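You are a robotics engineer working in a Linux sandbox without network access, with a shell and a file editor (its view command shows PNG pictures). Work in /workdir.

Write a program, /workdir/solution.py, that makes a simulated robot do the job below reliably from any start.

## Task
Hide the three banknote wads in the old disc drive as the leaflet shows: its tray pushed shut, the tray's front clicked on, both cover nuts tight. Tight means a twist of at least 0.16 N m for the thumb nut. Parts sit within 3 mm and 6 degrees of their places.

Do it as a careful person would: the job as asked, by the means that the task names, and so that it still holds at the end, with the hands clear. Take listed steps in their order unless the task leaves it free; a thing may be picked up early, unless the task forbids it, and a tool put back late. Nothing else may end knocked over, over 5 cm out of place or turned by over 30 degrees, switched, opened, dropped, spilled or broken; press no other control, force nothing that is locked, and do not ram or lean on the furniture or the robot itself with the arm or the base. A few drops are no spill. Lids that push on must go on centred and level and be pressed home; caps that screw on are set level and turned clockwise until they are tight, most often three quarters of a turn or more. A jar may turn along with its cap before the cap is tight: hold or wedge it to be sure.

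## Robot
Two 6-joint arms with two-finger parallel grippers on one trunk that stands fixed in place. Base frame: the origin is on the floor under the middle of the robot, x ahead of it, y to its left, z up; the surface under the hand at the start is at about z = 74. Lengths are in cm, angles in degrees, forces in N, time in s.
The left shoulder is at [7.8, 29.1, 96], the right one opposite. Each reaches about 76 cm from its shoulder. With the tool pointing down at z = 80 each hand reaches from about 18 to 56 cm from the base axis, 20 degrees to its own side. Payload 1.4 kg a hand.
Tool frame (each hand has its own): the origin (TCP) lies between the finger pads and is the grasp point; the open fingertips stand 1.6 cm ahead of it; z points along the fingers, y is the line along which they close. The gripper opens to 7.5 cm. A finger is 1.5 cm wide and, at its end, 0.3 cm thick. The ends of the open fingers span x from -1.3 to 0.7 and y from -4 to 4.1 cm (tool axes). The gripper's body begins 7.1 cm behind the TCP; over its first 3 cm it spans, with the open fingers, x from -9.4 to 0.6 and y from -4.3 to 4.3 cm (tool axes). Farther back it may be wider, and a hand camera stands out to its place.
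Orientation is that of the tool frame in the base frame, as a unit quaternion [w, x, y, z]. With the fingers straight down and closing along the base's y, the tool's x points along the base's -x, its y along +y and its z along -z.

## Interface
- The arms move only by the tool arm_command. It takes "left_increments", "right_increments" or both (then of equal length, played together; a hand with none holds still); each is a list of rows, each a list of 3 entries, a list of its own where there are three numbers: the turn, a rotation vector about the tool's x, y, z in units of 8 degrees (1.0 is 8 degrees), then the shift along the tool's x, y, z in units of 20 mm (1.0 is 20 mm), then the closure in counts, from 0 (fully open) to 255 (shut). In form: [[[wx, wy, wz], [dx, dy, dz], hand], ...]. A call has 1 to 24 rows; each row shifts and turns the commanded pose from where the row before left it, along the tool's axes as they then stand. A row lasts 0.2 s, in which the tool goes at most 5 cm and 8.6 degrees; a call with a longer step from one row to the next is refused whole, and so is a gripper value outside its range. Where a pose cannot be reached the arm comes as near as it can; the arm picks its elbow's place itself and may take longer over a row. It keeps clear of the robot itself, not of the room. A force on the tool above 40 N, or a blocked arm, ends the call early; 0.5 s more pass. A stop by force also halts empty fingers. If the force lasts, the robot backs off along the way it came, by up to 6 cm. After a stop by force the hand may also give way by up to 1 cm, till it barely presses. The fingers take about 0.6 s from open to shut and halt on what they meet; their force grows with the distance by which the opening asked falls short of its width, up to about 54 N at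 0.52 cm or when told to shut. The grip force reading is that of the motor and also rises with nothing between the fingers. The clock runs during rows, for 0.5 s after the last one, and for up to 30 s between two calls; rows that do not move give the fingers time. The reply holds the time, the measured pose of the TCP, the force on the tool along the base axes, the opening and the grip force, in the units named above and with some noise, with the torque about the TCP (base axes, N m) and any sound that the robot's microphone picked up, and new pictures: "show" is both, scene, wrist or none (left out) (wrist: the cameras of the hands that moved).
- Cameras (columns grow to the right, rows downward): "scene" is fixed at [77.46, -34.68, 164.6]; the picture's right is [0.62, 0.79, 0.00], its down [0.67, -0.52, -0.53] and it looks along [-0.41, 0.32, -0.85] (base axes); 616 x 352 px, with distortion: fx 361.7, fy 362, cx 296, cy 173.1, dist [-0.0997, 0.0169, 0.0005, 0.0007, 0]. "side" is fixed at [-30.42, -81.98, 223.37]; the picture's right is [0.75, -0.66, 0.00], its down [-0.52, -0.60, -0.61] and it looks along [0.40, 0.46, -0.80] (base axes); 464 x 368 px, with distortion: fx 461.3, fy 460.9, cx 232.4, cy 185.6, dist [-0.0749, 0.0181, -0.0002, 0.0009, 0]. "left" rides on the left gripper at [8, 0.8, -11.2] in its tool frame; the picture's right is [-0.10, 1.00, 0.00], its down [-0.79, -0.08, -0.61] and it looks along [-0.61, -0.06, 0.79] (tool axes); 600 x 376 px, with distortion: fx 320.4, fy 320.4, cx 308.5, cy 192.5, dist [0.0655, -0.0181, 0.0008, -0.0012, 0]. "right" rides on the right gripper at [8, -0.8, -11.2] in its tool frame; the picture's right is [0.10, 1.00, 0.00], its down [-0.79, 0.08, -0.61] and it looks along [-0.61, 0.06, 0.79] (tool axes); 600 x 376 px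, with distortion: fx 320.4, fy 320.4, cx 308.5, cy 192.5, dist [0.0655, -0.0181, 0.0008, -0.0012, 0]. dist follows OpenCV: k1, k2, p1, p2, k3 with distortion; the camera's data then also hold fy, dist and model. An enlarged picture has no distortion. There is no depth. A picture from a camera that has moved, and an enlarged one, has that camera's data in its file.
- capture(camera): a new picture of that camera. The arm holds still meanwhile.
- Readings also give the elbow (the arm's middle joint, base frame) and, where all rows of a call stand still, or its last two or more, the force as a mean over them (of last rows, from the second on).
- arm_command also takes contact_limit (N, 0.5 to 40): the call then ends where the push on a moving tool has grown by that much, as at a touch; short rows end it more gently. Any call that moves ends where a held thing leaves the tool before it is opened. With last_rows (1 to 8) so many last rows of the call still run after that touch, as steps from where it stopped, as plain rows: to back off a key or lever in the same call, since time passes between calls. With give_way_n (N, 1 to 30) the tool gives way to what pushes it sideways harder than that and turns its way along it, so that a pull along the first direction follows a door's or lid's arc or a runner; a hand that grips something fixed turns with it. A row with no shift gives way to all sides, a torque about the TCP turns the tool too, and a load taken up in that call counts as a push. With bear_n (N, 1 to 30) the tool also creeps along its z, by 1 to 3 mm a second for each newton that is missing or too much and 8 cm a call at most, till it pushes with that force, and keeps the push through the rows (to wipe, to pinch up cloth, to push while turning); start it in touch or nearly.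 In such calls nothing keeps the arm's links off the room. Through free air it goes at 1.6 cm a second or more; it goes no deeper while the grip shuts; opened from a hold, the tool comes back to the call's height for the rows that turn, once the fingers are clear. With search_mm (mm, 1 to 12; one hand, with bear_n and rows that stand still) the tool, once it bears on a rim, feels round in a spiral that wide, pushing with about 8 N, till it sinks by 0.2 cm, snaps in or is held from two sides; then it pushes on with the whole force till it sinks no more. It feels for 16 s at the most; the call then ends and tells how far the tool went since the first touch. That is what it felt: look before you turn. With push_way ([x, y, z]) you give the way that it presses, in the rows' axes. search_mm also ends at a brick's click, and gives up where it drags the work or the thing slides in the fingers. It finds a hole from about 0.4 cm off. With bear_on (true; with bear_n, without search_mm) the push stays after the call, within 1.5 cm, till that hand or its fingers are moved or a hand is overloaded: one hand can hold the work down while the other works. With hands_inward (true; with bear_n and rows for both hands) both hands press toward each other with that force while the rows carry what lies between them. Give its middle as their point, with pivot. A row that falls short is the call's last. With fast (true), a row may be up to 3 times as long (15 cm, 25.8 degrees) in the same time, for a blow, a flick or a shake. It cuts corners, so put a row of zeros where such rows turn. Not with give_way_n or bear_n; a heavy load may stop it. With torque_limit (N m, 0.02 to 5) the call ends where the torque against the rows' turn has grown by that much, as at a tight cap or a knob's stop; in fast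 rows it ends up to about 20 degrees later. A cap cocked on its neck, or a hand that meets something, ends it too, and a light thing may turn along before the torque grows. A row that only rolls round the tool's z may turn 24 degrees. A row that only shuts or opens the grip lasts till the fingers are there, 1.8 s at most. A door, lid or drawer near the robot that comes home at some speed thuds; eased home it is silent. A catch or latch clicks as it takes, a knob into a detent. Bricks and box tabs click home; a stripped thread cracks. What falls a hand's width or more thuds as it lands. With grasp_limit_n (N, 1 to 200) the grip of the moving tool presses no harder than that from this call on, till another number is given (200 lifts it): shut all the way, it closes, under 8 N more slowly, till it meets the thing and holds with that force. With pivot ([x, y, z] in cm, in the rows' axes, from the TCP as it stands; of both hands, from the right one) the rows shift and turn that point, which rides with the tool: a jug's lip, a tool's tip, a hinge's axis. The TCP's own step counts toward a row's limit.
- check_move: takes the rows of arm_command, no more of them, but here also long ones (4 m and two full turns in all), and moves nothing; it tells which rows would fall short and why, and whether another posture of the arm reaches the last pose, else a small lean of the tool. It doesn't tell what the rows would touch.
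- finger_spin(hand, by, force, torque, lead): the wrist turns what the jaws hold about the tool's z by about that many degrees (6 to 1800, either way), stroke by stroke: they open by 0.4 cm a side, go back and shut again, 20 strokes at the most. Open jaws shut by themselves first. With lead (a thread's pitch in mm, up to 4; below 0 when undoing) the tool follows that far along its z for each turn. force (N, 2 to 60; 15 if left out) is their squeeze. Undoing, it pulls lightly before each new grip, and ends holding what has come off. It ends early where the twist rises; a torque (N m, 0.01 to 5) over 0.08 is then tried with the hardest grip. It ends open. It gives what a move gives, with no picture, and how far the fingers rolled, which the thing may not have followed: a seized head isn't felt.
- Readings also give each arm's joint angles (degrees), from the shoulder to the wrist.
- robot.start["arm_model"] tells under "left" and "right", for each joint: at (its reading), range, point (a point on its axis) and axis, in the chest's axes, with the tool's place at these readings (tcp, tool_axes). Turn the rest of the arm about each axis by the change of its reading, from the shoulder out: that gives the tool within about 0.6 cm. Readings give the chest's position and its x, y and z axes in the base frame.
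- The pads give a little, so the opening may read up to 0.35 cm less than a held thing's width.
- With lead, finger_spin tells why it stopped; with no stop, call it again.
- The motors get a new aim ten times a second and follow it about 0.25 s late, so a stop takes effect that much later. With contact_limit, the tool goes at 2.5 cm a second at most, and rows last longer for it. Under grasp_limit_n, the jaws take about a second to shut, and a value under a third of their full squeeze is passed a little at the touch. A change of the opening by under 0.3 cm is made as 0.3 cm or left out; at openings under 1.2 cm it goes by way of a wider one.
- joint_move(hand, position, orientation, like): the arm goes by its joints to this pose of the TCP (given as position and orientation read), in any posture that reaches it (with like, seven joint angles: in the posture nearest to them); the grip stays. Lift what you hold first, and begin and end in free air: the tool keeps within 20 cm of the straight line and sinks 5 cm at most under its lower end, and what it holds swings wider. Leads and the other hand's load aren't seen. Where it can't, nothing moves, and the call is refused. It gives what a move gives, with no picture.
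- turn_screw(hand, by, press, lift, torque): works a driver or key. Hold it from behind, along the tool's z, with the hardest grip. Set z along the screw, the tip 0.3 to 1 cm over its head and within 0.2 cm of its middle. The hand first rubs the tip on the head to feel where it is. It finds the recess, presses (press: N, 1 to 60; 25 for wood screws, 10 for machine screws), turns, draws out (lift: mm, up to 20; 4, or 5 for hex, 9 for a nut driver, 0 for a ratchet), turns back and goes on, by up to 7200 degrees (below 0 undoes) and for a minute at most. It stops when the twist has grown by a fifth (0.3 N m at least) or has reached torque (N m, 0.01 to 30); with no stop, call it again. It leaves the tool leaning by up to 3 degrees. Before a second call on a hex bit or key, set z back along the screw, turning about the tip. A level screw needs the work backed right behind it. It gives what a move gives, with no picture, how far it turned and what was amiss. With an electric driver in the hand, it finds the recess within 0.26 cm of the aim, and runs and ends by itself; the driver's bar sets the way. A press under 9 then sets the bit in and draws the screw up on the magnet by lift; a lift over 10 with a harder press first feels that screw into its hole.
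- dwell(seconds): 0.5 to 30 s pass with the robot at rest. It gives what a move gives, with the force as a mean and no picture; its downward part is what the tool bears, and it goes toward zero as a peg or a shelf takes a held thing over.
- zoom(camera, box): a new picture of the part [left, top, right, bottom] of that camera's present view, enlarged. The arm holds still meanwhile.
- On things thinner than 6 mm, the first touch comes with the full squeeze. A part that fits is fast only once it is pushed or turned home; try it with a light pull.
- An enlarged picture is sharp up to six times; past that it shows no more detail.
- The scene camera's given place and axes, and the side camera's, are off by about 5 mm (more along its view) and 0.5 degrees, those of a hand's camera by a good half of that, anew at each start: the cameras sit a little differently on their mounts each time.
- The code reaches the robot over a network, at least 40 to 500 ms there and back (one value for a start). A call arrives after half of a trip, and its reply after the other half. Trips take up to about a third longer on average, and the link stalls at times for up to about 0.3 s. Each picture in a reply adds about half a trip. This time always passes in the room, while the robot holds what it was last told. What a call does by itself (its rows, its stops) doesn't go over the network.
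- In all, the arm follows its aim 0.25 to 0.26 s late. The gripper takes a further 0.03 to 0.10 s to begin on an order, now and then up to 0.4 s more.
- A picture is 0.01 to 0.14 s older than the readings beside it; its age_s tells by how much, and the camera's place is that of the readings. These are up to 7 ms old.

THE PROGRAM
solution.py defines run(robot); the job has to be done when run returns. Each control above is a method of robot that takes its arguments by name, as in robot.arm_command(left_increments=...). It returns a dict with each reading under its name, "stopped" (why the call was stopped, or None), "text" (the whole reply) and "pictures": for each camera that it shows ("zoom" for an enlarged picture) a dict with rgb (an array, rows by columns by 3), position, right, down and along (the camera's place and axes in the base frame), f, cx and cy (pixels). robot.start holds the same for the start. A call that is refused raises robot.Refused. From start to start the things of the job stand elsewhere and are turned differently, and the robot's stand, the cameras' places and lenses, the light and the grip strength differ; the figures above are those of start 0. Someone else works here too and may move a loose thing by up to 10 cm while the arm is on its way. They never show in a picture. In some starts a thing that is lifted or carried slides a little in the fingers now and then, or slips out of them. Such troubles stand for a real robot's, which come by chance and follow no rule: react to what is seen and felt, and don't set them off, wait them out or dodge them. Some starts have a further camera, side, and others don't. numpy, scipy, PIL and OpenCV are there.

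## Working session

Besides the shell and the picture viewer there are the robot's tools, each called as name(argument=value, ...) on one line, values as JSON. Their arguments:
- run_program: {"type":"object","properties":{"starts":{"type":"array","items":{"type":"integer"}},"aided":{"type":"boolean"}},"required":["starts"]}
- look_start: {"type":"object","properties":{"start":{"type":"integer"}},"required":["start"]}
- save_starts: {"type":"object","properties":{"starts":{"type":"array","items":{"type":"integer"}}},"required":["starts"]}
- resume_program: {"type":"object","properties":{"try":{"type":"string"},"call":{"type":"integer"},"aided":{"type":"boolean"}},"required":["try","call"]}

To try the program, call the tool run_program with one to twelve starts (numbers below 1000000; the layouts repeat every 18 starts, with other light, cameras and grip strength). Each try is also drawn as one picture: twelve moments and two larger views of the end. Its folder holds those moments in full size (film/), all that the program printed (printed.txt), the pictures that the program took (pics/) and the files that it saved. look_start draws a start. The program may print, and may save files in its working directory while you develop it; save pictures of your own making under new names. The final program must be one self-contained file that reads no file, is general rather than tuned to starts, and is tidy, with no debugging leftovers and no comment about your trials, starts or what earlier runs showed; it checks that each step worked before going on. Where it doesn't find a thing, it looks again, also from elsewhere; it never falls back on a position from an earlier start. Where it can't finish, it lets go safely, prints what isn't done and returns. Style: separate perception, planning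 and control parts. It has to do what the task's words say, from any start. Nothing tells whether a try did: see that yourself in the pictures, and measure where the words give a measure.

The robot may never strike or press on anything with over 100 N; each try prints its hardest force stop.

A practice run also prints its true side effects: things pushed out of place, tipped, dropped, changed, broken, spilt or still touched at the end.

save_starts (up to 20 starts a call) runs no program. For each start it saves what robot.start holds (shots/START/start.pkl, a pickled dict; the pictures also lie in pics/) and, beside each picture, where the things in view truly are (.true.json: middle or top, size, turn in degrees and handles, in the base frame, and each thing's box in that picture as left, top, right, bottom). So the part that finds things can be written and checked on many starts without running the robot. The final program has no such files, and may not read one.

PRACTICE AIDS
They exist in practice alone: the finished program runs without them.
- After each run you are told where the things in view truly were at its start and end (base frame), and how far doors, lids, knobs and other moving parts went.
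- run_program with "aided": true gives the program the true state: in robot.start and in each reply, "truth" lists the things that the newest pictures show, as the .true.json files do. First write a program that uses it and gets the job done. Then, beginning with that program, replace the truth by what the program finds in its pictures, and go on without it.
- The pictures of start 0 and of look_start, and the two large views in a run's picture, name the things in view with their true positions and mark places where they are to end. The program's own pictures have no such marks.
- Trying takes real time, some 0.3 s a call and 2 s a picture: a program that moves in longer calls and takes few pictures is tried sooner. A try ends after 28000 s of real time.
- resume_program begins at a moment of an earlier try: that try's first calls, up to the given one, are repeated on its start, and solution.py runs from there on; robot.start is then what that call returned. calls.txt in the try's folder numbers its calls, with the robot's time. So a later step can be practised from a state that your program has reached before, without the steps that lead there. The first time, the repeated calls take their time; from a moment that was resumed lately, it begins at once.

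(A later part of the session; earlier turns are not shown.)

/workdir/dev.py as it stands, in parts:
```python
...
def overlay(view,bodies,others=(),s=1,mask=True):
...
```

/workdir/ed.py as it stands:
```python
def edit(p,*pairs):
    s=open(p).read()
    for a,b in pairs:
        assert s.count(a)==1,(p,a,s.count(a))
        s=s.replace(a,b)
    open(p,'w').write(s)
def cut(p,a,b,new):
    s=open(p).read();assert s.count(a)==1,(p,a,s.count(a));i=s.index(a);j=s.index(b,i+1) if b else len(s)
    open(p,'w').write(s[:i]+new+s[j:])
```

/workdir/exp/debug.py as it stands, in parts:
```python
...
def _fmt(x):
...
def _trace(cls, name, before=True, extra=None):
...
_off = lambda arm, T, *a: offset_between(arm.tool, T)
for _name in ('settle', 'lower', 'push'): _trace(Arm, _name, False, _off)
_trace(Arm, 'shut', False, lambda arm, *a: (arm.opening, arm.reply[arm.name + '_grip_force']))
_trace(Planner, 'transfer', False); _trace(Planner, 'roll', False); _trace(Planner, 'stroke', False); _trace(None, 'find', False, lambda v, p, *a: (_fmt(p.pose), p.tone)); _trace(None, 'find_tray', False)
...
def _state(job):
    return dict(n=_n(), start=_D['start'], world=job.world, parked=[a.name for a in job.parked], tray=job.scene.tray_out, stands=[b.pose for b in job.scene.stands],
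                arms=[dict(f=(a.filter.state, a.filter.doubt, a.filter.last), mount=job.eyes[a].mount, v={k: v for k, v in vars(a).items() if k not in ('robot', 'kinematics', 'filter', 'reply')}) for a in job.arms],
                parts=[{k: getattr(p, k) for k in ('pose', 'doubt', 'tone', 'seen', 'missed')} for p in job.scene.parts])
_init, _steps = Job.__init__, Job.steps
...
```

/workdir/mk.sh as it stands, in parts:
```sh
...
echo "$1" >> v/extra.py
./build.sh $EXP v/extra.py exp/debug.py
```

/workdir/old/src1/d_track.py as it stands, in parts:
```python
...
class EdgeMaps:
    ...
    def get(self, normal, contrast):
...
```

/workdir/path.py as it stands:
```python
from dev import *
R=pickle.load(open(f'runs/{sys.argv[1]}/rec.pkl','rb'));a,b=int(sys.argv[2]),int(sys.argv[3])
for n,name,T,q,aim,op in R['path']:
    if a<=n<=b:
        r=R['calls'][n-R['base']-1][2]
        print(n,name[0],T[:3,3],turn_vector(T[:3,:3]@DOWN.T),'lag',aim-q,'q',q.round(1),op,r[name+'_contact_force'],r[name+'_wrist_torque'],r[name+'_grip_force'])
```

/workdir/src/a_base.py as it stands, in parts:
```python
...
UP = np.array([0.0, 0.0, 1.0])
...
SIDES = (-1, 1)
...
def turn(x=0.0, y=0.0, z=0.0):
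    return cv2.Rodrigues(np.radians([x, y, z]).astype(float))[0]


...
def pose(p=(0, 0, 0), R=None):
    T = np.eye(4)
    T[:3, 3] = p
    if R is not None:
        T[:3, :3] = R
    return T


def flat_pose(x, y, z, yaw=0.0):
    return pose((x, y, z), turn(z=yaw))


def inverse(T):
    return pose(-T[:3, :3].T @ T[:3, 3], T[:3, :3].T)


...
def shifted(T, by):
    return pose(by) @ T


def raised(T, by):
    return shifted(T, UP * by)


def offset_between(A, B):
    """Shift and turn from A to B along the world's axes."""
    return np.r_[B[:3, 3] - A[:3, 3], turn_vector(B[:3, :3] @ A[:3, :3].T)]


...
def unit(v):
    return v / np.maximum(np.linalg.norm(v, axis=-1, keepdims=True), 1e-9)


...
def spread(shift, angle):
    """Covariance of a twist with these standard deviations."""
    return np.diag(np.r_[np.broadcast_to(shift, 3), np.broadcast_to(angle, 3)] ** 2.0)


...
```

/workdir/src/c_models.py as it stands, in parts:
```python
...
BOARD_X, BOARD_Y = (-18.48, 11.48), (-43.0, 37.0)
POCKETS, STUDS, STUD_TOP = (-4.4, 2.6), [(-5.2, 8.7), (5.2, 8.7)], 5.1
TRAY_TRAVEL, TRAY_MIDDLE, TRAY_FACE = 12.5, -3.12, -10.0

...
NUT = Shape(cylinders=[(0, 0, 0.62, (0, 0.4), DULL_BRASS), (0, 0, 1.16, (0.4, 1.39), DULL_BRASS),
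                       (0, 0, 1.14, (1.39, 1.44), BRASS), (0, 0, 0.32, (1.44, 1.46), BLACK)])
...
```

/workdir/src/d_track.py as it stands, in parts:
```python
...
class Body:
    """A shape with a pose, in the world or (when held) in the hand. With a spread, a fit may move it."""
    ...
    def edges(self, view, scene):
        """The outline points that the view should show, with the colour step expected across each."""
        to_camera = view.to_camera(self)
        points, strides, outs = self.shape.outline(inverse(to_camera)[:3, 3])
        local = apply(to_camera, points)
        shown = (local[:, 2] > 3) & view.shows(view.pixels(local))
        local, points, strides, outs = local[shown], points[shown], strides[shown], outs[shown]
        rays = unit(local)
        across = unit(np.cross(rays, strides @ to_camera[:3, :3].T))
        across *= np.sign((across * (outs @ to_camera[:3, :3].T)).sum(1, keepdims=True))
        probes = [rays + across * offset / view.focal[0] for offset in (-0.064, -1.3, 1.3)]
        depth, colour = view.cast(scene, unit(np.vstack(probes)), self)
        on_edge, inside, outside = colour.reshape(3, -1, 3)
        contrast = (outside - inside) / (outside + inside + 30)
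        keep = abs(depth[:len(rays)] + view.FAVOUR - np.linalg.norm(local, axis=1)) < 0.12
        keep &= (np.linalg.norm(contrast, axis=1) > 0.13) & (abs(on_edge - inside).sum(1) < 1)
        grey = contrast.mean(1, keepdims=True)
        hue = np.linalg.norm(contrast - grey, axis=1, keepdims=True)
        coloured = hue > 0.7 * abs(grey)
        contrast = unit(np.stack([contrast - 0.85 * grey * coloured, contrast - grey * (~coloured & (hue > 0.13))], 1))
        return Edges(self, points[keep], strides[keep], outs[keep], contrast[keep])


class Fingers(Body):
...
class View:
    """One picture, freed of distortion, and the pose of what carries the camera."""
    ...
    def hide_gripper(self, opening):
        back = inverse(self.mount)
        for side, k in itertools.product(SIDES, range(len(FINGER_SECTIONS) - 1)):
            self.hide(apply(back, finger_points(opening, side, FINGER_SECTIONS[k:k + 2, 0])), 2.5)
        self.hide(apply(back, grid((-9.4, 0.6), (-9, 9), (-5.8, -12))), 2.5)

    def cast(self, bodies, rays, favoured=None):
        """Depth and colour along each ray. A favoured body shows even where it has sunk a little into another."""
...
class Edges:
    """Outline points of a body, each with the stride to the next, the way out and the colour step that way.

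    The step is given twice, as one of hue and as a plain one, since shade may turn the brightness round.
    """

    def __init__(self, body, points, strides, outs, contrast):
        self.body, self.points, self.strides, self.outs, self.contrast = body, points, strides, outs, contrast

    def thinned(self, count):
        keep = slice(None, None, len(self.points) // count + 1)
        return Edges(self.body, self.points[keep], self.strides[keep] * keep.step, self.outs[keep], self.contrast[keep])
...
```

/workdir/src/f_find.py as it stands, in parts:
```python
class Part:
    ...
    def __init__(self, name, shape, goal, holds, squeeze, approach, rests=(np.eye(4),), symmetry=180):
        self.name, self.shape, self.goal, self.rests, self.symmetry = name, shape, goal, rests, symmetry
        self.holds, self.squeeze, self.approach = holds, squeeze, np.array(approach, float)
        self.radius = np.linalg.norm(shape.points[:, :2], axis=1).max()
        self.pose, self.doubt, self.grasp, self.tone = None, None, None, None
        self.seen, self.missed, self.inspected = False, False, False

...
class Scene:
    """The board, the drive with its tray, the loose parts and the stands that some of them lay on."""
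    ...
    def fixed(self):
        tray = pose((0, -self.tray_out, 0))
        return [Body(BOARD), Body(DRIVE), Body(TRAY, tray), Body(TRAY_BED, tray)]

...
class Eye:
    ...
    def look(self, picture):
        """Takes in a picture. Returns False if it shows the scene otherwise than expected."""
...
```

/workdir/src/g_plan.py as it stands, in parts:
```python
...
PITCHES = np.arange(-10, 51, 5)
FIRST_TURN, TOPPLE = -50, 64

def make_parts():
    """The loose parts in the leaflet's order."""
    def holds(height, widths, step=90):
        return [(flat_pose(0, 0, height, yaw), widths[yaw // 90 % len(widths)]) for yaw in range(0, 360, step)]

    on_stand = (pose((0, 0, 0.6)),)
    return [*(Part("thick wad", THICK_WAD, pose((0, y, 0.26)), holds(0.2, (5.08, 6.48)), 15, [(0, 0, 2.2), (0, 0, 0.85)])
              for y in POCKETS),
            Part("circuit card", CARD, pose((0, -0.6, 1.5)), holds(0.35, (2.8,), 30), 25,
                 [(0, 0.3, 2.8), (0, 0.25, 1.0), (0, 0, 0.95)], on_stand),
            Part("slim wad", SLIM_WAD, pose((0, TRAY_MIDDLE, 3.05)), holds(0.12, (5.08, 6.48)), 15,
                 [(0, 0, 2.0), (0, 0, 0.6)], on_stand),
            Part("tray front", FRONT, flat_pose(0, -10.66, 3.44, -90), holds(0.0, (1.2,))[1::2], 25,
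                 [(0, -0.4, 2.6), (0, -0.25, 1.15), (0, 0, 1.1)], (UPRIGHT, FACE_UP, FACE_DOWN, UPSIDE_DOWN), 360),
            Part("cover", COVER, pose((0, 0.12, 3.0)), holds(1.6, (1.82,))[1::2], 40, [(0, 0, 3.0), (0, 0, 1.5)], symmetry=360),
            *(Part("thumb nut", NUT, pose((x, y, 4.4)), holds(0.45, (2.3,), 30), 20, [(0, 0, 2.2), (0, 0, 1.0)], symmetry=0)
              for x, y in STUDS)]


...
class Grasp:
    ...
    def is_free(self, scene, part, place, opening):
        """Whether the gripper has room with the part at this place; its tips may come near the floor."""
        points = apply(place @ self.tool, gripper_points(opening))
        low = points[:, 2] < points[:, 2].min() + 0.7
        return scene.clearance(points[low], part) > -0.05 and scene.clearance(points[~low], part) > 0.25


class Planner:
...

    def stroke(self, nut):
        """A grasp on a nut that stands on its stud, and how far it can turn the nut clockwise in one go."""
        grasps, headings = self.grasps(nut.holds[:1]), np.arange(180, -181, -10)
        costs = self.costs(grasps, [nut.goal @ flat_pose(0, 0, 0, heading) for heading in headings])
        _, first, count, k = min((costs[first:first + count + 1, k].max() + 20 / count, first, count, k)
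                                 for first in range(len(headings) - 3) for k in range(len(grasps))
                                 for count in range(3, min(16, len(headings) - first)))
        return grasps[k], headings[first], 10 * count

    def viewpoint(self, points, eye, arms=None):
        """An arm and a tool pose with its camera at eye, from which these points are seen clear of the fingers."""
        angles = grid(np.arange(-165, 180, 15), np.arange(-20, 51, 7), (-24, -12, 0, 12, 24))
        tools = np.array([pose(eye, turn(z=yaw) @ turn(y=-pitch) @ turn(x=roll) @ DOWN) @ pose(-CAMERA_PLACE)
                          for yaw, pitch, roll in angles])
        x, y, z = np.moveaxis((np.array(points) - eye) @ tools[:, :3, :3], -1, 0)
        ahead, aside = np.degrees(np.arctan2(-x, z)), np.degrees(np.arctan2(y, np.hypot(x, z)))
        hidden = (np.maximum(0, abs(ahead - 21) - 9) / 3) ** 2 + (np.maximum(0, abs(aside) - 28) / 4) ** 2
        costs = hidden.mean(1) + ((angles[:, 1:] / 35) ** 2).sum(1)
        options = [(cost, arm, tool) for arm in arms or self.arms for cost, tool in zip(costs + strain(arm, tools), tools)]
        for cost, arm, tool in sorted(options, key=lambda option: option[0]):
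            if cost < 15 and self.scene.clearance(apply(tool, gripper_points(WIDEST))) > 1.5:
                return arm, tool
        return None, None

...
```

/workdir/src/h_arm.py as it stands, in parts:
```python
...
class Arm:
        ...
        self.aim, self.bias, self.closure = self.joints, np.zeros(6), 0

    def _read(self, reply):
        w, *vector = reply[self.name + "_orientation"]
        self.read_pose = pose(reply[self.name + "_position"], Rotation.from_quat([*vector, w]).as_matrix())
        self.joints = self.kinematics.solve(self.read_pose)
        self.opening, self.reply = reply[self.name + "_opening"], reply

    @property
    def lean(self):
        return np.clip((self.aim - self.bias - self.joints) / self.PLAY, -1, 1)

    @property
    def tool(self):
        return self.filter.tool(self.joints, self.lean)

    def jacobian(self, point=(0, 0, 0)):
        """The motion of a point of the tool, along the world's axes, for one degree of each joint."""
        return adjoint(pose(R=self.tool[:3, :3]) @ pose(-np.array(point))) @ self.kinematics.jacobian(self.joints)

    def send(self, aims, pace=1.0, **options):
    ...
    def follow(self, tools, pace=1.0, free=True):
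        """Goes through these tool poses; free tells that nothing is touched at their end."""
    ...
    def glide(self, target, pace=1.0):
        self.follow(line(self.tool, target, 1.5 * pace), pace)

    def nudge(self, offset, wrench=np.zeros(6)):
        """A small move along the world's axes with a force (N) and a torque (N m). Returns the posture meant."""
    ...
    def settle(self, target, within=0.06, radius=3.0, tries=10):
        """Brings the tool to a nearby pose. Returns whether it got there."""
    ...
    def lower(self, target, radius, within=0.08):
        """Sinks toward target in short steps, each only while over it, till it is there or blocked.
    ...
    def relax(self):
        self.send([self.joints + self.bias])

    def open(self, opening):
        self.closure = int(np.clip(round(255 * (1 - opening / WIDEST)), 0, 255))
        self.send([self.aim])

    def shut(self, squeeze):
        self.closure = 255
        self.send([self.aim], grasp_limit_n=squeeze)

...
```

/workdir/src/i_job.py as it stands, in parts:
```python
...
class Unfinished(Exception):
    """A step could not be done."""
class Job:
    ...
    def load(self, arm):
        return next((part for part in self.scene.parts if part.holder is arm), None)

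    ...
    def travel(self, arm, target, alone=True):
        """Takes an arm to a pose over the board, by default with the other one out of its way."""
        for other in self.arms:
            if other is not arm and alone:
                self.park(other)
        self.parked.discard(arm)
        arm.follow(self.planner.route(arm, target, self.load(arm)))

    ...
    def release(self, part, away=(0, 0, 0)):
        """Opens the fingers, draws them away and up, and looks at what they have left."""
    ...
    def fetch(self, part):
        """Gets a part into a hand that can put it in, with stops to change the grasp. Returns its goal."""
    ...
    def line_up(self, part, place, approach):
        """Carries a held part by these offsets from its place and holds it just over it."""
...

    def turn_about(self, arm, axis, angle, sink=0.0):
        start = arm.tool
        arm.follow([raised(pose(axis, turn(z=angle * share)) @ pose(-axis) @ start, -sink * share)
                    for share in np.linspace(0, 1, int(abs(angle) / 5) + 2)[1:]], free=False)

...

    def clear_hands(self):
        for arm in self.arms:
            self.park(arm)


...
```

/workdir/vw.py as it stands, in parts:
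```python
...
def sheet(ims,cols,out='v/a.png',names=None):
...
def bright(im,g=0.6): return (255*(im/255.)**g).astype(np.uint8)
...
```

```bash
cd /workdir && cut -c1-220 runs/021_start12/printed.txt | sed -n 6,50p; python3 path.py 021_start12 238 256
```

```text
 224        look right 0.73 [ 0.05  0.   -0.   -0.02 -0.11  0.  ] front:0.60/52 nut:0.86/42[-14.04 -19.66 0.04 y-0.0 t0.0] nut:0.86/35
 226        look right 0.77 [-0.02  0.   -0.01 -0.    0.03 -0.04] nut:0.84/50[-14.03 -19.67 0.04 y-0.0 t0.0] nut:0.82/39
 228        settle [-14.03 -19.67 3.82 y90.0 t180.0] 0.15 -> True (1) [ 0.11  0.06  0.07  0.08 -0.22  0.25]
 230        look right 0.72 [ 0.04 -0.03 -0.02 -0.06 -0.06 -0.02] nut:0.81/54[-14.06 -19.65 0.05 y-0.0 t0.1] nut:0.85/41
 231        settle [-14.06 -19.65 2.03 y90.0 t179.9] 0.09 2.00 -> True (1) [ 0.03  0.08 -0.05  0.22 -0.04  0.08]
 232        shut 20 -> None (1) (2.24, 14.9)
 234        look right 0.68 [-0.05 -0.01 -0.01 -0.01  0.13 -0.06] front:0.62/49 nut*:0.89/40[-13.73 -19.46 2.75 y0.2 t0.9] nut:0.90/37
 234      pick  -> True (13) 
 234    fetch  -> [-5.20 8.70 4.40 y60.0 t0.0] (13) 
 234    line_up thumb nut [-5.20 8.70 4.40 y60.0 t0.0] [[0.  0.  2.2] [0.  0.  1. ]]
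 236      look right 0.83 [-0.1  -0.04 -0.12 -0.5   0.09  0.2 ] wad:0.92/38 wad:0.84/30 cover:0.88/47 nut*:0.57/40[-5.27 8.74 7.42 y60.4 t0.5]
 237      settle [-5.17 8.69 8.65 y149.9 t179.6] 0.15 1.16 3 -> True (1) [-0.03  0.02  0.04  0.33 -0.16 -0.02]
 238      look right 0.85 [ 0.02 -0.03 -0.01 -0.07  0.06 -0.04] wad:0.93/36 wad:0.80/15 cover:0.87/47 nut*:0.54/40[-5.27 8.64 6.41 y60.0 t0.7]
 241      settle [-5.18 8.70 7.45 y149.9 t179.5] 0.15 1.16 3 -> False (3) [ 0.01  0.    0.06  0.14 -0.31 -0.01]
 242      look right 0.85 [-0.02 -0.02 -0.02 -0.11 -0.   -0.01] wad:0.92/33 wad:0.66/6 cover:0.86/41 nut*:0.52/40[-5.21 8.74 5.33 y60.0 t0.3]
 251    lower [-5.18 8.70 6.84 y149.9 t179.5] 0 -> 0.38 (9) [-0.14  0.12 -0.38  0.31 -0.25  0.19]
   TRUTH lowered [-5.1  8.8  5.9] -32.0 9 [5.  6.8] F [0.0, 1.6, 2.0] [-0.02, 0.01, 0.05] tool [-5.24 8.76 7.25 y150.0 t179.3] op 2.24 16.2 [[43.2, -6.9, 77.3]]
   TRUTH turned 0 [-5.1  8.8  5.9] -32.0 9 [5.  6.8] F [0.0, 1.6, 2.0] [-0.02, 0.01, 0.05] tool [-5.24 8.76 7.25 y150.0 t179.3] op 2.24 16.2 [[43.2, -6.9, 77.3]]
rise 0.023811755508247323
rise 0.5119086098917505
 257    line_up thumb nut [-5.20 8.70 4.40 y60.0 t0.0] [[0. 0. 1.]]
 258      look right 0.82 [-0.04  0.05  0.02  0.11  0.13  0.09] wad:0.80/33 wad:0.70/12 cover:0.86/40 nut*:0.80/39[-4.58 8.55 6.11 y60.1 t9.2]
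 261      settle [-5.31 8.77 7.35 y149.9 t171.2] 0.15 1.16 3 -> False (3) [-0.04  0.04  0.05  0.27  0.09  0.3 ]
 262      look right 0.87 [ 0.04 -0.07 -0.03 -0.09 -0.02 -0.03] wad:0.92/41 wad:0.81/35 cover:0.94/38 nut*:0.50/39[-4.97 8.47 5.37 y59.5 t0.2]
 266      settle [-5.33 8.78 7.33 y149.9 t171.5] 0.06 1.16 -> True (4) [-0.   -0.01 -0.    0.25  0.01 -0.11]
 267      look right 0.84 [ 0.01 -0.08 -0.02 -0.17  0.02 -0.09] wad:0.90/43 wad:0.83/36 cover:0.82/39 nut*:0.56/39[-5.17 8.73 5.39 y59.9 t0.1]
 279    lower [-5.34 8.79 6.72 y149.9 t171.7] 0 -> 0.45 (12) [-0.03 -0.03 -0.45  0.01 -0.11  0.2 ]
   TRUTH lowered [-5.4  9.   5.9] -29.0 6 [5.  6.8] F [0.2, 0.5, 4.4] [-0.02, -0.04, 0.02] tool [-5.19 8.69 7.20 y149.7 t171.9] op 2.24 16.0 [[43.2, -6.9, 77.3]]
   TRUTH turned 8 [-5.3  9.1  5.9] -37.0 6 [5.  6.8] F [-2.4, -4.3, 4.0] [-0.06, -0.05, 0.01] tool [-5.22 8.81 7.18 y142.1 t171.7] op 2.24 16.3 [[43.2, -6.9, 77.3]]
rise 0.10239430305476471
rise 0.9812104366253305
 286    line_up thumb nut [-5.20 8.70 4.40 y60.0 t0.0] [[0. 0. 1.]]
 287      look right 0.82 [-0.02  0.02  0.02 -0.04 -0.03  0.02] wad:0.91/28 wad:0.83/21 cover:0.83/42 nut*:0.51/40[-4.96 8.88 6.25 y51.8 t0.9]
 290      settle [-5.35 8.79 7.32 y149.9 t172.0] 0.15 1.16 3 -> False (3) [ 0.09 -0.02  0.   -0.17 -0.16  0.07]
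 291      look right 0.84 [-0.02  0.02  0.01 -0.01 -0.    0.07] wad:0.92/43 wad:0.83/37 cover:0.83/40 nut*:0.51/40[-5.28 8.71 5.40 y60.0 t0.3]
 294      settle [-5.36 8.80 7.32 y149.9 t172.2] 0.06 1.16 -> True (3) [-0.03 -0.04 -0.   -0.09  0.11 -0.13]
 295      look right 0.86 [ 0.03 -0.05 -0.02 -0.1  -0.03 -0.05] wad:0.92/43 wad:0.84/36 cover:0.88/39 nut*:0.65/40[-5.19 8.70 5.36 y60.1 t0.1]
 300    lower [-5.36 8.80 6.72 y149.9 t172.5] 0 -> 0.54 (5) [-0.07  0.05 -0.54  0.03 -0.01  0.11]
   TRUTH lowered [-5.4  9.   5.9] -29.0 5 [5.  6.8] F [-3.4, -3.6, 2.9] [0.01, -0.06, 0.02] tool [-5.26 8.60 7.20 y149.7 t172.4] op 2.24 15.7 [[43.2, -6.9, 77.3]]
   TRUTH turned 16 [-5.3  9.   5.9] -45.0 5 [5.  6.8] F [0.0, -0.2, 4.1] [-0.03, 0.0, 0.03] tool [-5.30 8.96 7.26 y134.2 t172.6] op 2.24 16.6 [[43.2, -6.9, 77.3]]
rise 0.09279314910350234
rise 0.8440061646161308
 308    line_up thumb nut [-5.20 8.70 4.40 y60.0 t0.0] [[0. 0. 1.]]
 309      look right 0.83 [ 0.04 -0.08 -0.05 -0.17 -0.05 -0.07] wad:0.88/22 wad:0.07/0 cover:0.82/41 nut*:0.51/40[-4.95 9.07 6.18 y44.1 t1.2]
 310      settle [-5.36 8.80 7.32 y149.9 t172.7] 0.15 1.16 3 -> True (1) [ 0.09 -0.05 -0.03 -0.23 -0.4   0.18]
238 r [-5.26  8.69  8.46] [ -0.57   1.05 149.96] lag [-0.24  0.28  0.28 -0.31  0.09 -0.18] q [ 50.   44.4  76.5  60.5  90.1 -96.7] 2.24 [1.5, 1.5, -1.1] [0.02, 0.04, 0.03] 16.4
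239 r [-5.1   8.55  7.38] [ -0.36   0.91 149.78] lag [-0.19  0.68  0.79 -0.69 -0.26 -0.29] q [ 49.7  45.2  77.7  58.4  89.8 -96.9] 2.24 [1.6, 2.9, 0.2] [0.0, 0.02, -0.01] 16.0
240 r [-5.03  8.62  7.4 ] [ -0.31   0.67 149.68] lag [ 0.15 -1.06  0.69 -0.72 -0.19 -0.18] q [ 49.8  45.2  77.4  58.4  89.7 -96.8] 2.24 [0.7, 1.9, -0.6] [-0.03, 0.04, -0.02] 16.0
241 r [-5.18  8.69  7.38] [ -0.28   0.5  149.92] lag [ 0.16 -0.86  0.28 -0.15  0.02 -0.22] q [ 50.   45.   77.9  58.2  89.7 -96.9] 2.24 [2.8, 2.4, -1.0] [-0.04, 0.02, 0.01] 16.0
242 r [-5.17  8.76  7.39] [ -0.26   0.31 149.97] lag [ 0.05 -0.47  0.22 -0.11  0.08 -0.19] q [ 49.9  45.   77.9  58.1  89.6 -97. ] 2.24 [2.2, 1.4, -0.1] [-0.04, 0.04, -0.01] 16.0
243 r [-5.03  8.48  7.26] [ -1.36   1.36 149.87] lag [-0.02  0.83  0.62 -0.86 -0.3  -0.02] q [ 49.9  45.2  77.9  58.   90.5 -96.8] 2.24 [-2.3, -3.8, 0.7] [-0.02, 0.01, 0.04] 15.3
244 r [-4.88  8.39  7.25] [ -1.2    1.15 149.54] lag [ 0.19 -1.02  0.72 -0.86 -0.92 -0.18] q [ 49.7  45.2  77.9  57.9  90.3 -96.8] 2.24 [-0.8, -0.9, 0.9] [-0.03, -0.07, 0.0] 15.8
245 r [-5.04  8.67  7.28] [ -0.93   0.32 149.87] lag [ 0.27 -0.82  0.53 -0.42 -0.56 -0.28] q [ 50.   44.9  78.3  57.4  89.9 -96.9] 2.24 [0.8, -1.5, -0.9] [0.04, -0.02, 0.04] 16.0
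246 r [-5.17  8.72  7.23] [ -0.62   0.61 149.98] lag [ 0.05 -0.71  0.56 -0.36 -0.42 -0.11] q [ 50.   45.1  78.   57.7  89.7 -96.9] 2.24 [-1.1, -2.6, -1.2] [-0.01, -0.03, 0.03] 15.6
247 r [-5.22  8.77  7.21] [ -0.55   0.54 149.92] lag [-0.17  0.99  0.68 -0.87 -0.19 -0.12] q [ 50.   45.2  78.   57.7  89.7 -96.8] 2.24 [-2.8, -2.2, 1.9] [-0.01, 0.03, -0.01] 15.8
248 r [-5.11  8.62  7.22] [ -0.44   0.58 149.83] lag [-0.22  1.14  0.75 -0.93  0.42 -0.14] q [ 49.7  45.1  78.   57.7  89.9 -96.9] 2.24 [-1.7, -1.3, 2.6] [0.04, 0.03, -0.02] 15.6
249 r [-5.09  8.62  7.24] [ -0.51   0.53 149.67] lag [ 0.18  1.09  0.71 -0.98 -0.11 -0.14] q [ 49.9  45.1  78.   57.7  89.7 -96.8] 2.24 [-0.2, 0.4, 2.6] [-0.03, 0.02, 0.04] 15.9
250 r [-5.2   8.71  7.2 ] [ -0.47   0.73 149.84] lag [ 0.34  0.94  0.86 -1.13 -0.96 -0.48] q [ 50.1  45.3  77.9  57.9  89.7 -96.8] 2.24 [-0.8, -2.7, 2.5] [0.01, -0.03, -0.02] 16.0
251 r [-5.04  8.58  7.22] [ -0.47   0.74 149.73] lag [ 0.24  1.04  0.83 -1.09 -0.5  -0.33] q [ 49.8  45.3  77.8  57.9  89.7 -96.9] 2.24 [-1.4, -1.0, 2.7] [0.05, -0.04, -0.01] 15.4
252 r [-5.27  8.78  7.23] [ -0.31   0.75 150.07] lag [ 0.09  0.42  1.32 -0.71 -1.19 -0.14] q [ 50.1  45.3  77.8  58.   89.6 -96.9] 2.24 [0.7, 0.0, 2.4] [-0.01, -0.04, 0.03] 15.6
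253 r [-5.24  8.76  7.25] [ -0.64   0.72 149.97] lag [-0.27  0.84  1.11 -0.51 -0.72 -0.08] q [ 50.   45.2  77.9  57.9  89.8 -96.7] 2.24 [0.0, 1.6, 2.0] [-0.02, 0.01, 0.05] 16.2
256 r [-5.04  8.65  7.28] [ -0.69   0.51 149.67] lag [-0.19 -1.06  0.4  -0.07 -0.11 -0.33] q [ 49.7  45.1  77.9  57.8  89.9 -96.8] 2.24 [1.3, 0.7, -0.5] [0.02, 0.0, -0.07] 16.2
```

```bash
cd /workdir && python3 - <<'EOF'
from dev import *
ims=[];names=[]
R=pickle.load(open('runs/020_start12/rec.pkl','rb'))
for k,c in enumerate(R['calls']):
    if c[0]=='zoom': ims.append(bright(c[2]['pictures']['zoom']['rgb']));names.append('zoom%d'%k)
R=pickle.load(open('runs/021_start12/rec.pkl','rb'));P=make_parts()
for L in R['log']:
    if L['n'] in (234,242,258,262):
        pic=R['calls'][L['k']][2]['pictures'][L['arm']]
        v=View(pic,L['carrier'],L['mount']);v.hide_gripper(L['opening']);S=Scene([]);S.tray_out=0
        im=overlay(v,S.fixed()+[Body(P[i].shape,T,held=h) for i,T,h,m,s in L['notes']],s=4)
        ims.append(im[125*4:215*4,250*4:355*4]);names.append(L['n'])
print([i.shape for i in ims])
sheet(ims,3,names=names)
EOF
```

```text
[(377, 600, 3), (377, 600, 3), (360, 420, 3), (360, 420, 3), (360, 420, 3), (360, 420, 3)]
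```

View /workdir/v/a.png

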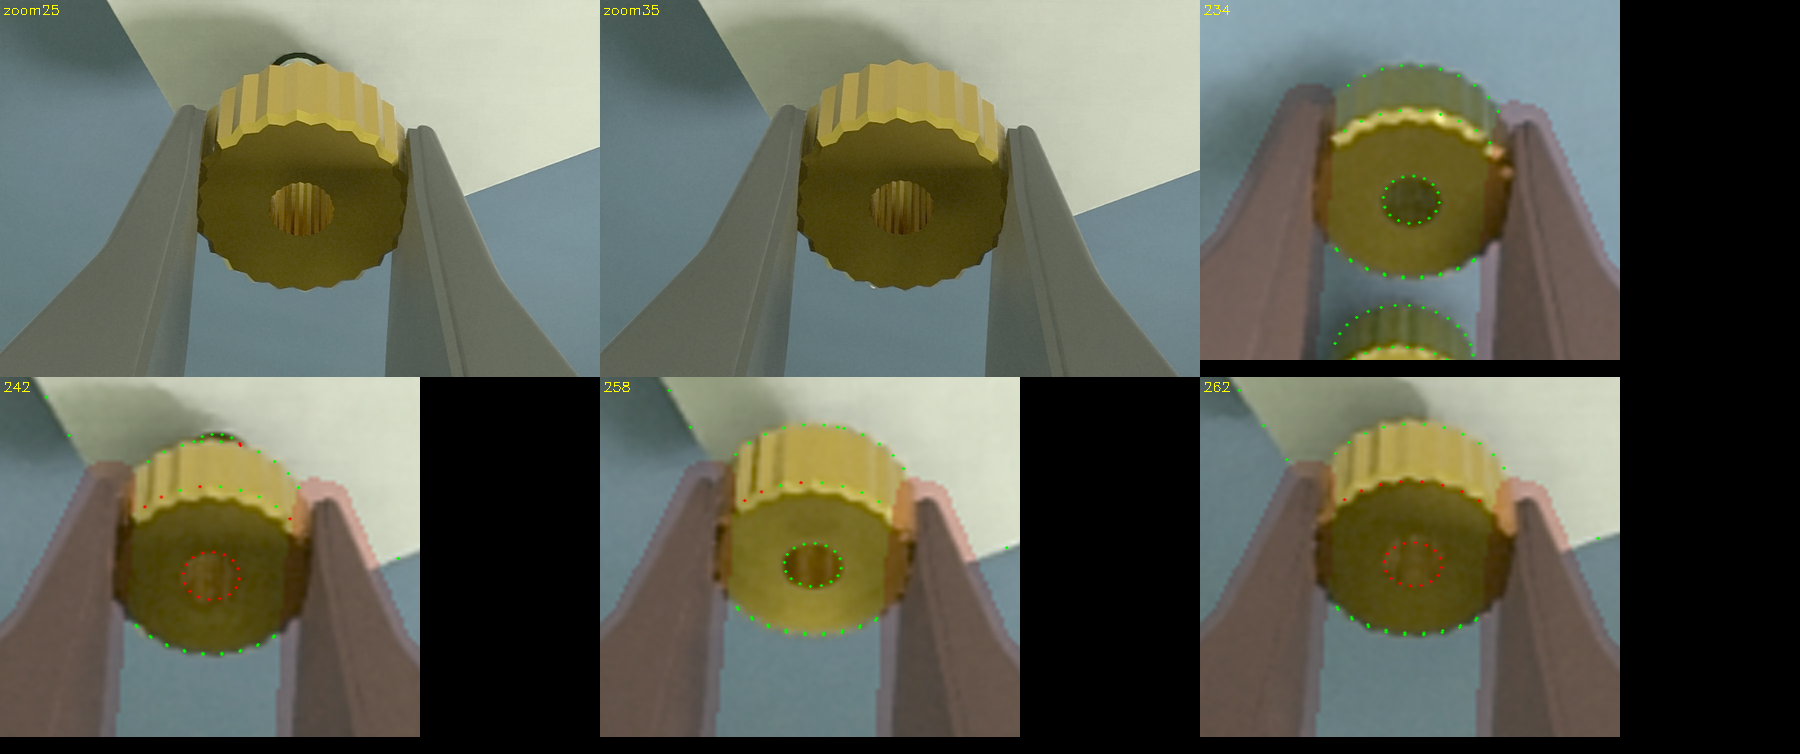

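```bash
cd /workdir && cp -r src old/src_ctx6a && python3 - <<'EOF'
from ed import *
# shiny parts: edges inside the part may step either way
edit('src/d_track.py',
('''        contrast = unit(np.stack([contrast - 0.85 * grey * coloured, contrast - grey * (~coloured & (hue > 0.13))], 1))
''','''        contrast = unit(np.stack([contrast - 0.85 * grey * coloured, contrast - grey * (~coloured & (hue > 0.13))], 1))
        if self.shape is NUT:
            contrast[np.isfinite(view.cast([self], unit(probes[2]))[0])] = unit(np.outer(SIDES[::-1], np.ones(3)))
'''),
('''    The step is given twice, as one of hue and as a plain one, since shade may turn the brightness round.''',
'''    Two steps are given for each, since shade and the gleam of metal may turn the brightness round.'''))
edit('src/c_models.py',
('POCKETS, STUDS, STUD_TOP = (-4.4, 2.6), [(-5.2, 8.7), (5.2, 8.7)], 5.1','POCKETS, STUDS, STUD_TOP = (-4.4, 2.6), [(-5.2, 8.7), (5.2, 8.7)], 5.1\nTHREAD_LENGTH, THREAD_PITCH = 0.6, 0.1'))
edit('src/g_plan.py',
('holds(0.45, (2.3,), 30), 20, [(0, 0, 2.2), (0, 0, 1.0)], symmetry=0)','holds(0.35, (2.3,), 30), 60, [(0, 0, 2.2), (0, 0, 1.05)], symmetry=0)'),
('FIRST_TURN, TOPPLE = -50, 64','FIRST_TURN, TOPPLE = -48, 64'))
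cut('src/g_plan.py','    def stroke(self, nut):','    def viewpoint','''    def stroke(self, nut):
        """A grasp on a nut that stands on its stud, the heading to start from and how far to turn in one go."""
        grasps, headings = self.grasps(nut.holds[:1]), np.arange(180, -181, -10)
        places = [nut.goal @ flat_pose(0, 0, 0, heading) for heading in headings]
        costs = self.costs(grasps, places)
        for row, k in zip(*np.nonzero(np.isfinite(costs))):
            if not grasps[k].is_free(self.scene, nut, places[row], grasps[k].wide):
                costs[row, k] = np.inf
        cost, first, count, k = min((costs[first:first + count + 1, k].max() + 20 / count, first, count, k)
                                    for first in range(len(headings) - 3) for k in range(len(grasps))
                                    for count in range(3, min(16, len(headings) - first)))
        return (grasps[k], headings[first], 10 * count) if np.isfinite(cost) else (None, None, None)

''')
edit('src/h_arm.py',('''    @property
    def twist(self):
        """The torque on the tool about the vertical."""
        return self.reply[self.name + "_wrist_torque"][2]
''','''    def bear(self, target, sink, press, torque=0.0):
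        """Steps toward target in all but height, sinking a little, pressing down and twisting clockwise."""
        offset = offset_between(self.tool, target)
        offset[2] = -sink
        self.nudge(offset, np.array([0, 0, -press, 0, 0, -torque]))

    def is_tied(self):
        """Whether what the hand holds stays down under a light pull."""
        start = self.tool
        for pull in (0, 1.5, 2.5, 3):
            self.bear(start, -0.13, -pull)
            if self.tool[2, 3] > start[2, 3] + 0.35:
                return False
        return True

    def twist_about(self, point):
        """The torque on the tool about the vertical through this point."""
        force, torque = (np.array(self.reply[self.name + kind]) for kind in ("_contact_force", "_wrist_torque"))
        return torque[2] + np.cross(self.tool[:3, 3] - point, self.filter.base[:3, :3] @ force)[2] / 100
'''))
cut('src/i_job.py','    def turn_about(self, arm, axis','    def clear_hands','''    def try_thread(self, nut, place):
        """Sets the held nut on its stud and turns it a little. Returns whether the thread has taken it."""
        arm, grip = nut.holder, inverse(nut.pose)
        arm.lower(raised(place, THREAD_LENGTH - 0.1) @ grip, 0, 0.06)
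        for angle in np.linspace(0, FIRST_TURN, 8):
            arm.bear(place @ flat_pose(0, 0, 0, angle) @ grip, 0.03, 3)
        return arm.is_tied()

    def start_thread(self, nut):
        for attempt in range(16):
            fresh, place = nut.holder is None, self.fetch(nut)
            place = shifted(place, turn(z=137 * attempt) @ (0.04 * np.sqrt(attempt), 0, 0))
            self.line_up(nut, place, nut.approach[0 if fresh else -1:])
            if self.try_thread(nut, place):
                self.release(nut)
                nut.pose, nut.fast = raised(nut.goal, THREAD_LENGTH), True
                return
        raise Unfinished("the nut does not take its thread")

    def screw_on(self, nut):
        if not nut.fast:
            self.start_thread(nut)
        grasp, heading, span = self.planner.stroke(nut)
        if grasp is None:
            raise Unfinished("no hand can turn the nut")
        arm, headings = grasp.arm, np.linspace(heading, heading - span, span // 5 + 1)

        def tools(angles, lift=0.0):
            return [flat_pose(*nut.pose[:3, 3] + UP * lift, angle) @ grasp.tool for angle in angles]

        self.travel(arm, *tools([heading], 2))
        arm.open(grasp.wide)
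        self.look(arm)
        arm.settle(*tools([heading], 1.6), 0.15, 1, 3)
        arm.glide(*tools([heading]), 0.5)
        for _ in range(int(2 * 360 * THREAD_LENGTH / THREAD_PITCH / span)):
            nut.doubt = nut.doubt + spread(0.05, 0.1)
            self.look(arm)
            arm.settle(*tools([heading]), 0.12, 1, 4)
            arm.shut(14)
            try:
                arm.follow(tools(headings[1:], -0.15), free=False)
            except Mishap as mishap:
                print(mishap)
                return self.tighten(nut, arm, grasp, heading, tools)
            print("TWIST", arm.twist_about(nut.pose[:3, 3]), arm.opening, nut.pose[:3, 3])
            arm.relax()
            arm.open(grasp.wide)
            nut.pose = raised(nut.pose, -THREAD_PITCH * span / 360)
            arm.follow(tools(headings[::-1]))

''')
edit('src/f_find.py',('self.seen, self.missed, self.inspected = False, False, False','self.seen, self.missed, self.inspected, self.fast = False, False, False, False'))
edit('exp/debug.py',("('pose', 'doubt', 'tone', 'seen', 'missed')","('pose', 'doubt', 'tone', 'seen', 'missed', 'inspected', 'fast')"),
("for _name in ('settle', 'lower', 'push'): _trace(Arm, _name, False, _off)","for _name in ('settle', 'lower', 'push'): _trace(Arm, _name, False, _off)\n_trace(Arm, 'is_tied', False)"))
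EOF
cat > exp/nut4.py <<'EOF'

def _truth(job, arm, tag=''):
    r = job.robot.capture(camera=arm.name)
    D = [np.array(x['centre']) for x in r['truth'] if x['name'] == 'old disc drive'][0]
    for t in r.get('truth', []):
        if 'nut' in t['name'] and t['centre'][2] > 77: print('   TRUTH', tag, np.round(np.array(t['centre']) - (*D[:2], 74.8), 2), t['yaw'], t['tilt'], np.round(np.array(t['foot_top_z']) - 74.8, 2), 'F', arm.reply[arm.name + '_contact_force'], arm.reply[arm.name + '_wrist_torque'], 'tool', _fmt(arm.tool), 'op', arm.opening, arm.reply[arm.name + '_grip_force'], D)

def _exp(self, nut):
    place, arm = self.fetch(nut), nut.holder
    for k in range(10):
        place = place @ flat_pose(0, 0, 0, 8 * (k > 0))
        self.line_up(nut, place, nut.approach[-1 if k else 0:])
        ok = self.try_thread(nut, place)
        _truth(self, arm, f'caught {ok}')
        if ok:
            for angle in np.linspace(FIRST_TURN, 30, 10):
                arm.bear(place @ flat_pose(0, 0, 0, angle) @ inverse(nut.pose), 0, -1)
            if arm.is_tied(): print('still tied'); break
    raise Unfinished('exp done')
Job.screw_on = _exp
Job.clear_hands = lambda self: None
EOF
EXP=exp/nut4.py ./mk.sh -r 017_start12 8 'LAST=8'
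```

```text
resume at call 221
2022 solution.py
```

resume_program(try="017_start12", call=221, aided=true)

```text
start 12: the program ran to its end; ended at 701 s after 446 calls; force stops 0; side effects: drive nut is still touched; picture: runs/022_start12/film.png
truly, at the start (base frame, cm): green banknote wad middle [28.7, 23.5, 75.3], turned 134.0 degrees; green banknote wad middle [30.6, 14.5, 75.3], turned -90.0 degrees; dummy circuit card middle [47.3, -40.5, 76.1], turned -90.0 degrees; slim banknote wad middle [32.3, -40.0, 75.8], turned -90.0 degrees; drive cover middle [45.3, 18.1, 76.1], turned -90.0 degrees; tray front middle [29.2, -7.0, 75.6], turned 180.0 degrees; thumb nut middle [29.3, -20.5, 75.5], turned -90.0 degrees; thumb nut middle [29.3, -26.5, 75.5], turned -90.0 degrees; old drive tray middle [43.3, -22.8, 78.0], slid to 12.5 (shut 0.0, open 12.5); blue parts board middle [39.8, -10.0, 74.8], turned -90.0 degrees; old disc drive middle [43.3, -7.0, 77.3], turned -90.0 degrees; disc drive leaflet middle [70.6, -10.9, 87.3], turned -86.0 degrees
truly, at the end (base frame, cm): green banknote wad middle [28.7, 23.5, 75.3], turned 135.0 degrees; green banknote wad middle [30.6, 14.5, 75.3], turned -90.0 degrees; dummy circuit card middle [47.3, -40.5, 76.1], turned -90.0 degrees; slim banknote wad middle [32.3, -40.0, 75.8], turned -90.0 degrees; drive cover middle [43.2, -6.8, 79.1], turned -90.0 degrees; tray front middle [43.2, -17.7, 78.3], turned -90.0 degrees; thumb nut middle [29.3, -20.5, 75.5], turned -90.0 degrees; thumb nut middle [31.6, -3.4, 85.0], turned 38.0 degrees; old disc drive middle [43.2, -6.9, 77.3], turned -90.0 degrees; blue parts board middle [39.7, -10.0, 74.8], turned -90.0 degrees; disc drive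 leaflet middle [70.6, -10.9, 87.3], turned -86.0 degrees
truly, parts that move: old drive tray slides from 0 (shut) to 125 (open) mm: 125 at the start, 0 to 125 on the way, 0 at the end
0.26 -0.28 -0.1 ] wad:0.89/26 wad:0.83/36 cover:0.90/65 nut*:0.87/41[-14.76 5.04 10.03 y104.8 t17.6]
===== 8 first nut tight call 587 cpu 6
 587  screw_on thumb nut
 587    fetch thumb nut
 587    fetch  -> [-5.20 8.70 4.40 y-150.0 t0.0] (0) 
 587    line_up thumb nut [-5.20 8.70 4.40 y-150.0 t0.0] [[0.   0.   2.2 ] [0.   0.   1.05]]
 590      look right 0.79 [-0.08  0.03  0.01  0.    0.1   0.1 ] wad:0.89/25 wad:0.76/9 cover:0.82/39 nut*:0.83/41[-6.68 7.39 7.60 y-169.3 t2.6]
 593      settle [-5.24 8.74 8.62 y150.0 t171.8] 0.15 1.16 3 -> False (3) [ 1.27  1.3   0.21  3.17 -2.28 18.15]
 594      look right 0.78 [ 0.03 -0.02 -0.01 -0.06 -0.08 -0.03] wad:0.88/23 wad:0.67/6 cover:0.81/41 nut*:0.82/41[-6.50 7.46 6.43 y-168.1 t3.5]
 597      settle [-5.24 8.73 7.47 y150.0 t171.7] 0.15 1.16 3 -> False (3) [ 0.97  1.21 -0.07  3.53 -1.01 17.81]
 598      look right 0.79 [ 0.03  0.01  0.03  0.03 -0.07 -0.  ] wad:0.82/13 cover:0.80/43 nut*:0.81/41[-6.07 7.39 5.43 y-167.8 t3.4]
 608      settle [-5.24 8.73 7.47 y150.0 t171.7] 0.06 1.16 -> False (10) [ 0.94  0.77 -0.04  1.53 -1.59 14.84]
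 609      look right 0.78 [-0.02 -0.03 -0.03 -0.1   0.02  0.04] wad:0.89/23 wad:0.62/9 cover:0.80/41 nut*:0.81/41[-6.24 7.89 5.42 y-164.9 t2.2]
 619      settle [-5.24 8.73 7.47 y150.0 t171.6] 0.06 1.16 -> False (10) [ 0.68  0.74 -0.09  1.5  -1.21 12.71]
 620      look right 0.80 [-0.03  0.    0.01 -0.04  0.03  0.03] wad:0.89/25 wad:0.73/13 cover:0.81/40 nut*:0.77/41[-5.95 7.96 5.55 y-162.7 t1.7]
 630      settle [-5.24 8.73 7.46 y150.0 t171.6] 0.06 1.16 -> False (10) [ 0.43  0.88  0.03  1.37 -0.4  10.46]
 630    try_thread thumb nut [-5.20 8.70 4.40 y-150.0 t0.0]
 654      lower [-5.24 8.73 6.91 y150.0 t171.6] 0 0.06 -> 1.23 (24) [ 0.29  0.48 -1.23  0.89 -0.46  9.53]
 663      is_tied  -> False (1) 
 663    try_thread  -> False (33) 
   TRUTH caught False [-7.7  4.   5.7] 48.0 8 [4.8 6.7] F [-0.9, -0.1, -1.3] [0.05, -0.03, -0.02] tool [-7.57 3.93 7.24 y83.9 t176.6] op 2.18 53.3 [43.2 -6.9 77.3]
 664    line_up thumb nut [-5.20 8.70 4.40 y-142.0 t0.0] [[0.   0.   1.05]]
 665      look right 0.81 [-0.02  0.05 -0.1   0.08  0.06  0.09] cover:0.85/73 nut*:0.84/41[-7.92 3.44 5.38 y143.7 t10.0]
Starting over: the hand is not where it should be
 665  regroup 
 667    look right 0.62 [ 0.16 -0.1  -0.03 -0.16 -0.3  -0.13] wad:0.85/15 cover:0.85/92 nut*:0.85/41[-11.82 3.25 9.69 y134.3 t14.5]
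Stopped: it went wrong again and again. Not done: first nut tight
 667  clear_hands 
===== end 667 cpu 7
```

```bash
cd /workdir && cut -c1-200 $(ls -d runs/* | tail -1)/printed.txt | grep "TRUTH\|tied\|stroke\|SOUND\|STOP\|Error\|lower" | head -64
```

```text
 267      lower [-5.14 8.67 6.76 y150.0 t179.8] 0 0.06 -> 0.32 (24) [-0.02  0.12 -0.32  0.48 -0.06 -0.11]
 279      is_tied  -> True (4) 
   TRUTH caught True [-5.2  8.6  5.8] 66.0 0 [5.  6.5] F [-2.6, -2.2, -5.5] [0.09, 0.05, -0.02] tool [-5.10 8.52 7.01 y102.1 t179.4] op 2.18 53.0 [43.3 -6.9 77.4]
 291    is_tied  -> False (1) 
 334      lower [-5.32 8.72 6.56 y158.0 t172.5] 0 0.06 -> 0.53 (6) [ 0.01  0.08 -0.53  0.21  0.16  2.07]
 344      is_tied  -> False (2) 
   TRUTH caught False [-5.   8.7  6.5] 70.0 5 [5.6 7.4] F [1.8, 1.6, -1.0] [-0.02, 0.0, -0.03] tool [-4.69 8.44 7.81 y106.4 t173.5] op 2.18 53.0 [43.3 -6.9 77.3]
 367      lower [-5.32 8.71 6.56 y166.0 t172.5] 0 0.06 -> 0.47 (6) [-0.09  0.06 -0.47  0.3   0.21  0.26]
 377      is_tied  -> False (2) 
   TRUTH caught False [-4.8  8.9  6.3] 82.0 4 [5.5 7.2] F [-0.7, 0.1, -0.5] [0.07, -0.01, 0.01] tool [-4.50 8.61 7.57 y117.6 t173.6] op 2.18 53.1 [43.3 -6.9 77.3]
 439      lower [-5.30 8.69 6.55 y174.0 t172.1] 0 0.06 -> 0.50 (24) [ 0.31  0.41 -0.5   0.99  0.07  6.71]
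 451      is_tied  -> True (4) 
   TRUTH caught True [-5.2  8.7  5.8] 79.0 0 [5.  6.5] F [1.2, 5.0, -4.1] [-0.08, 0.37, -0.02] tool [-5.03 8.28 7.02 y114.6 t173.3] op 2.21 53.1 [43.2 -7.  77.4]
 463    is_tied  -> False (1) 
 574      lower [-5.25 8.74 6.91 y150.0 t171.6] 0 0.06 -> 1.76 (24) [ 1.43  1.2  -1.76  2.66 -1.85 19.54]
 583      is_tied  -> False (1) 
   TRUTH caught False [-9.8  4.4  5.9] 28.0 10 [4.9 6.9] F [3.0, 2.0, -0.9] [0.03, 0.03, 0.02] tool [-9.65 4.29 7.41 y64.0 t175.4] op 2.18 53.0 [43.2 -7.  77.3]
 654      lower [-5.24 8.73 6.91 y150.0 t171.6] 0 0.06 -> 1.23 (24) [ 0.29  0.48 -1.23  0.89 -0.46  9.53]
 663      is_tied  -> False (1) 
   TRUTH caught False [-7.7  4.   5.7] 48.0 8 [4.8 6.7] F [-0.9, -0.1, -1.3] [0.05, -0.03, -0.02] tool [-7.57 3.93 7.24 y83.9 t176.6] op 2.18 53.3 [43.2 -6.9 77.3]
```

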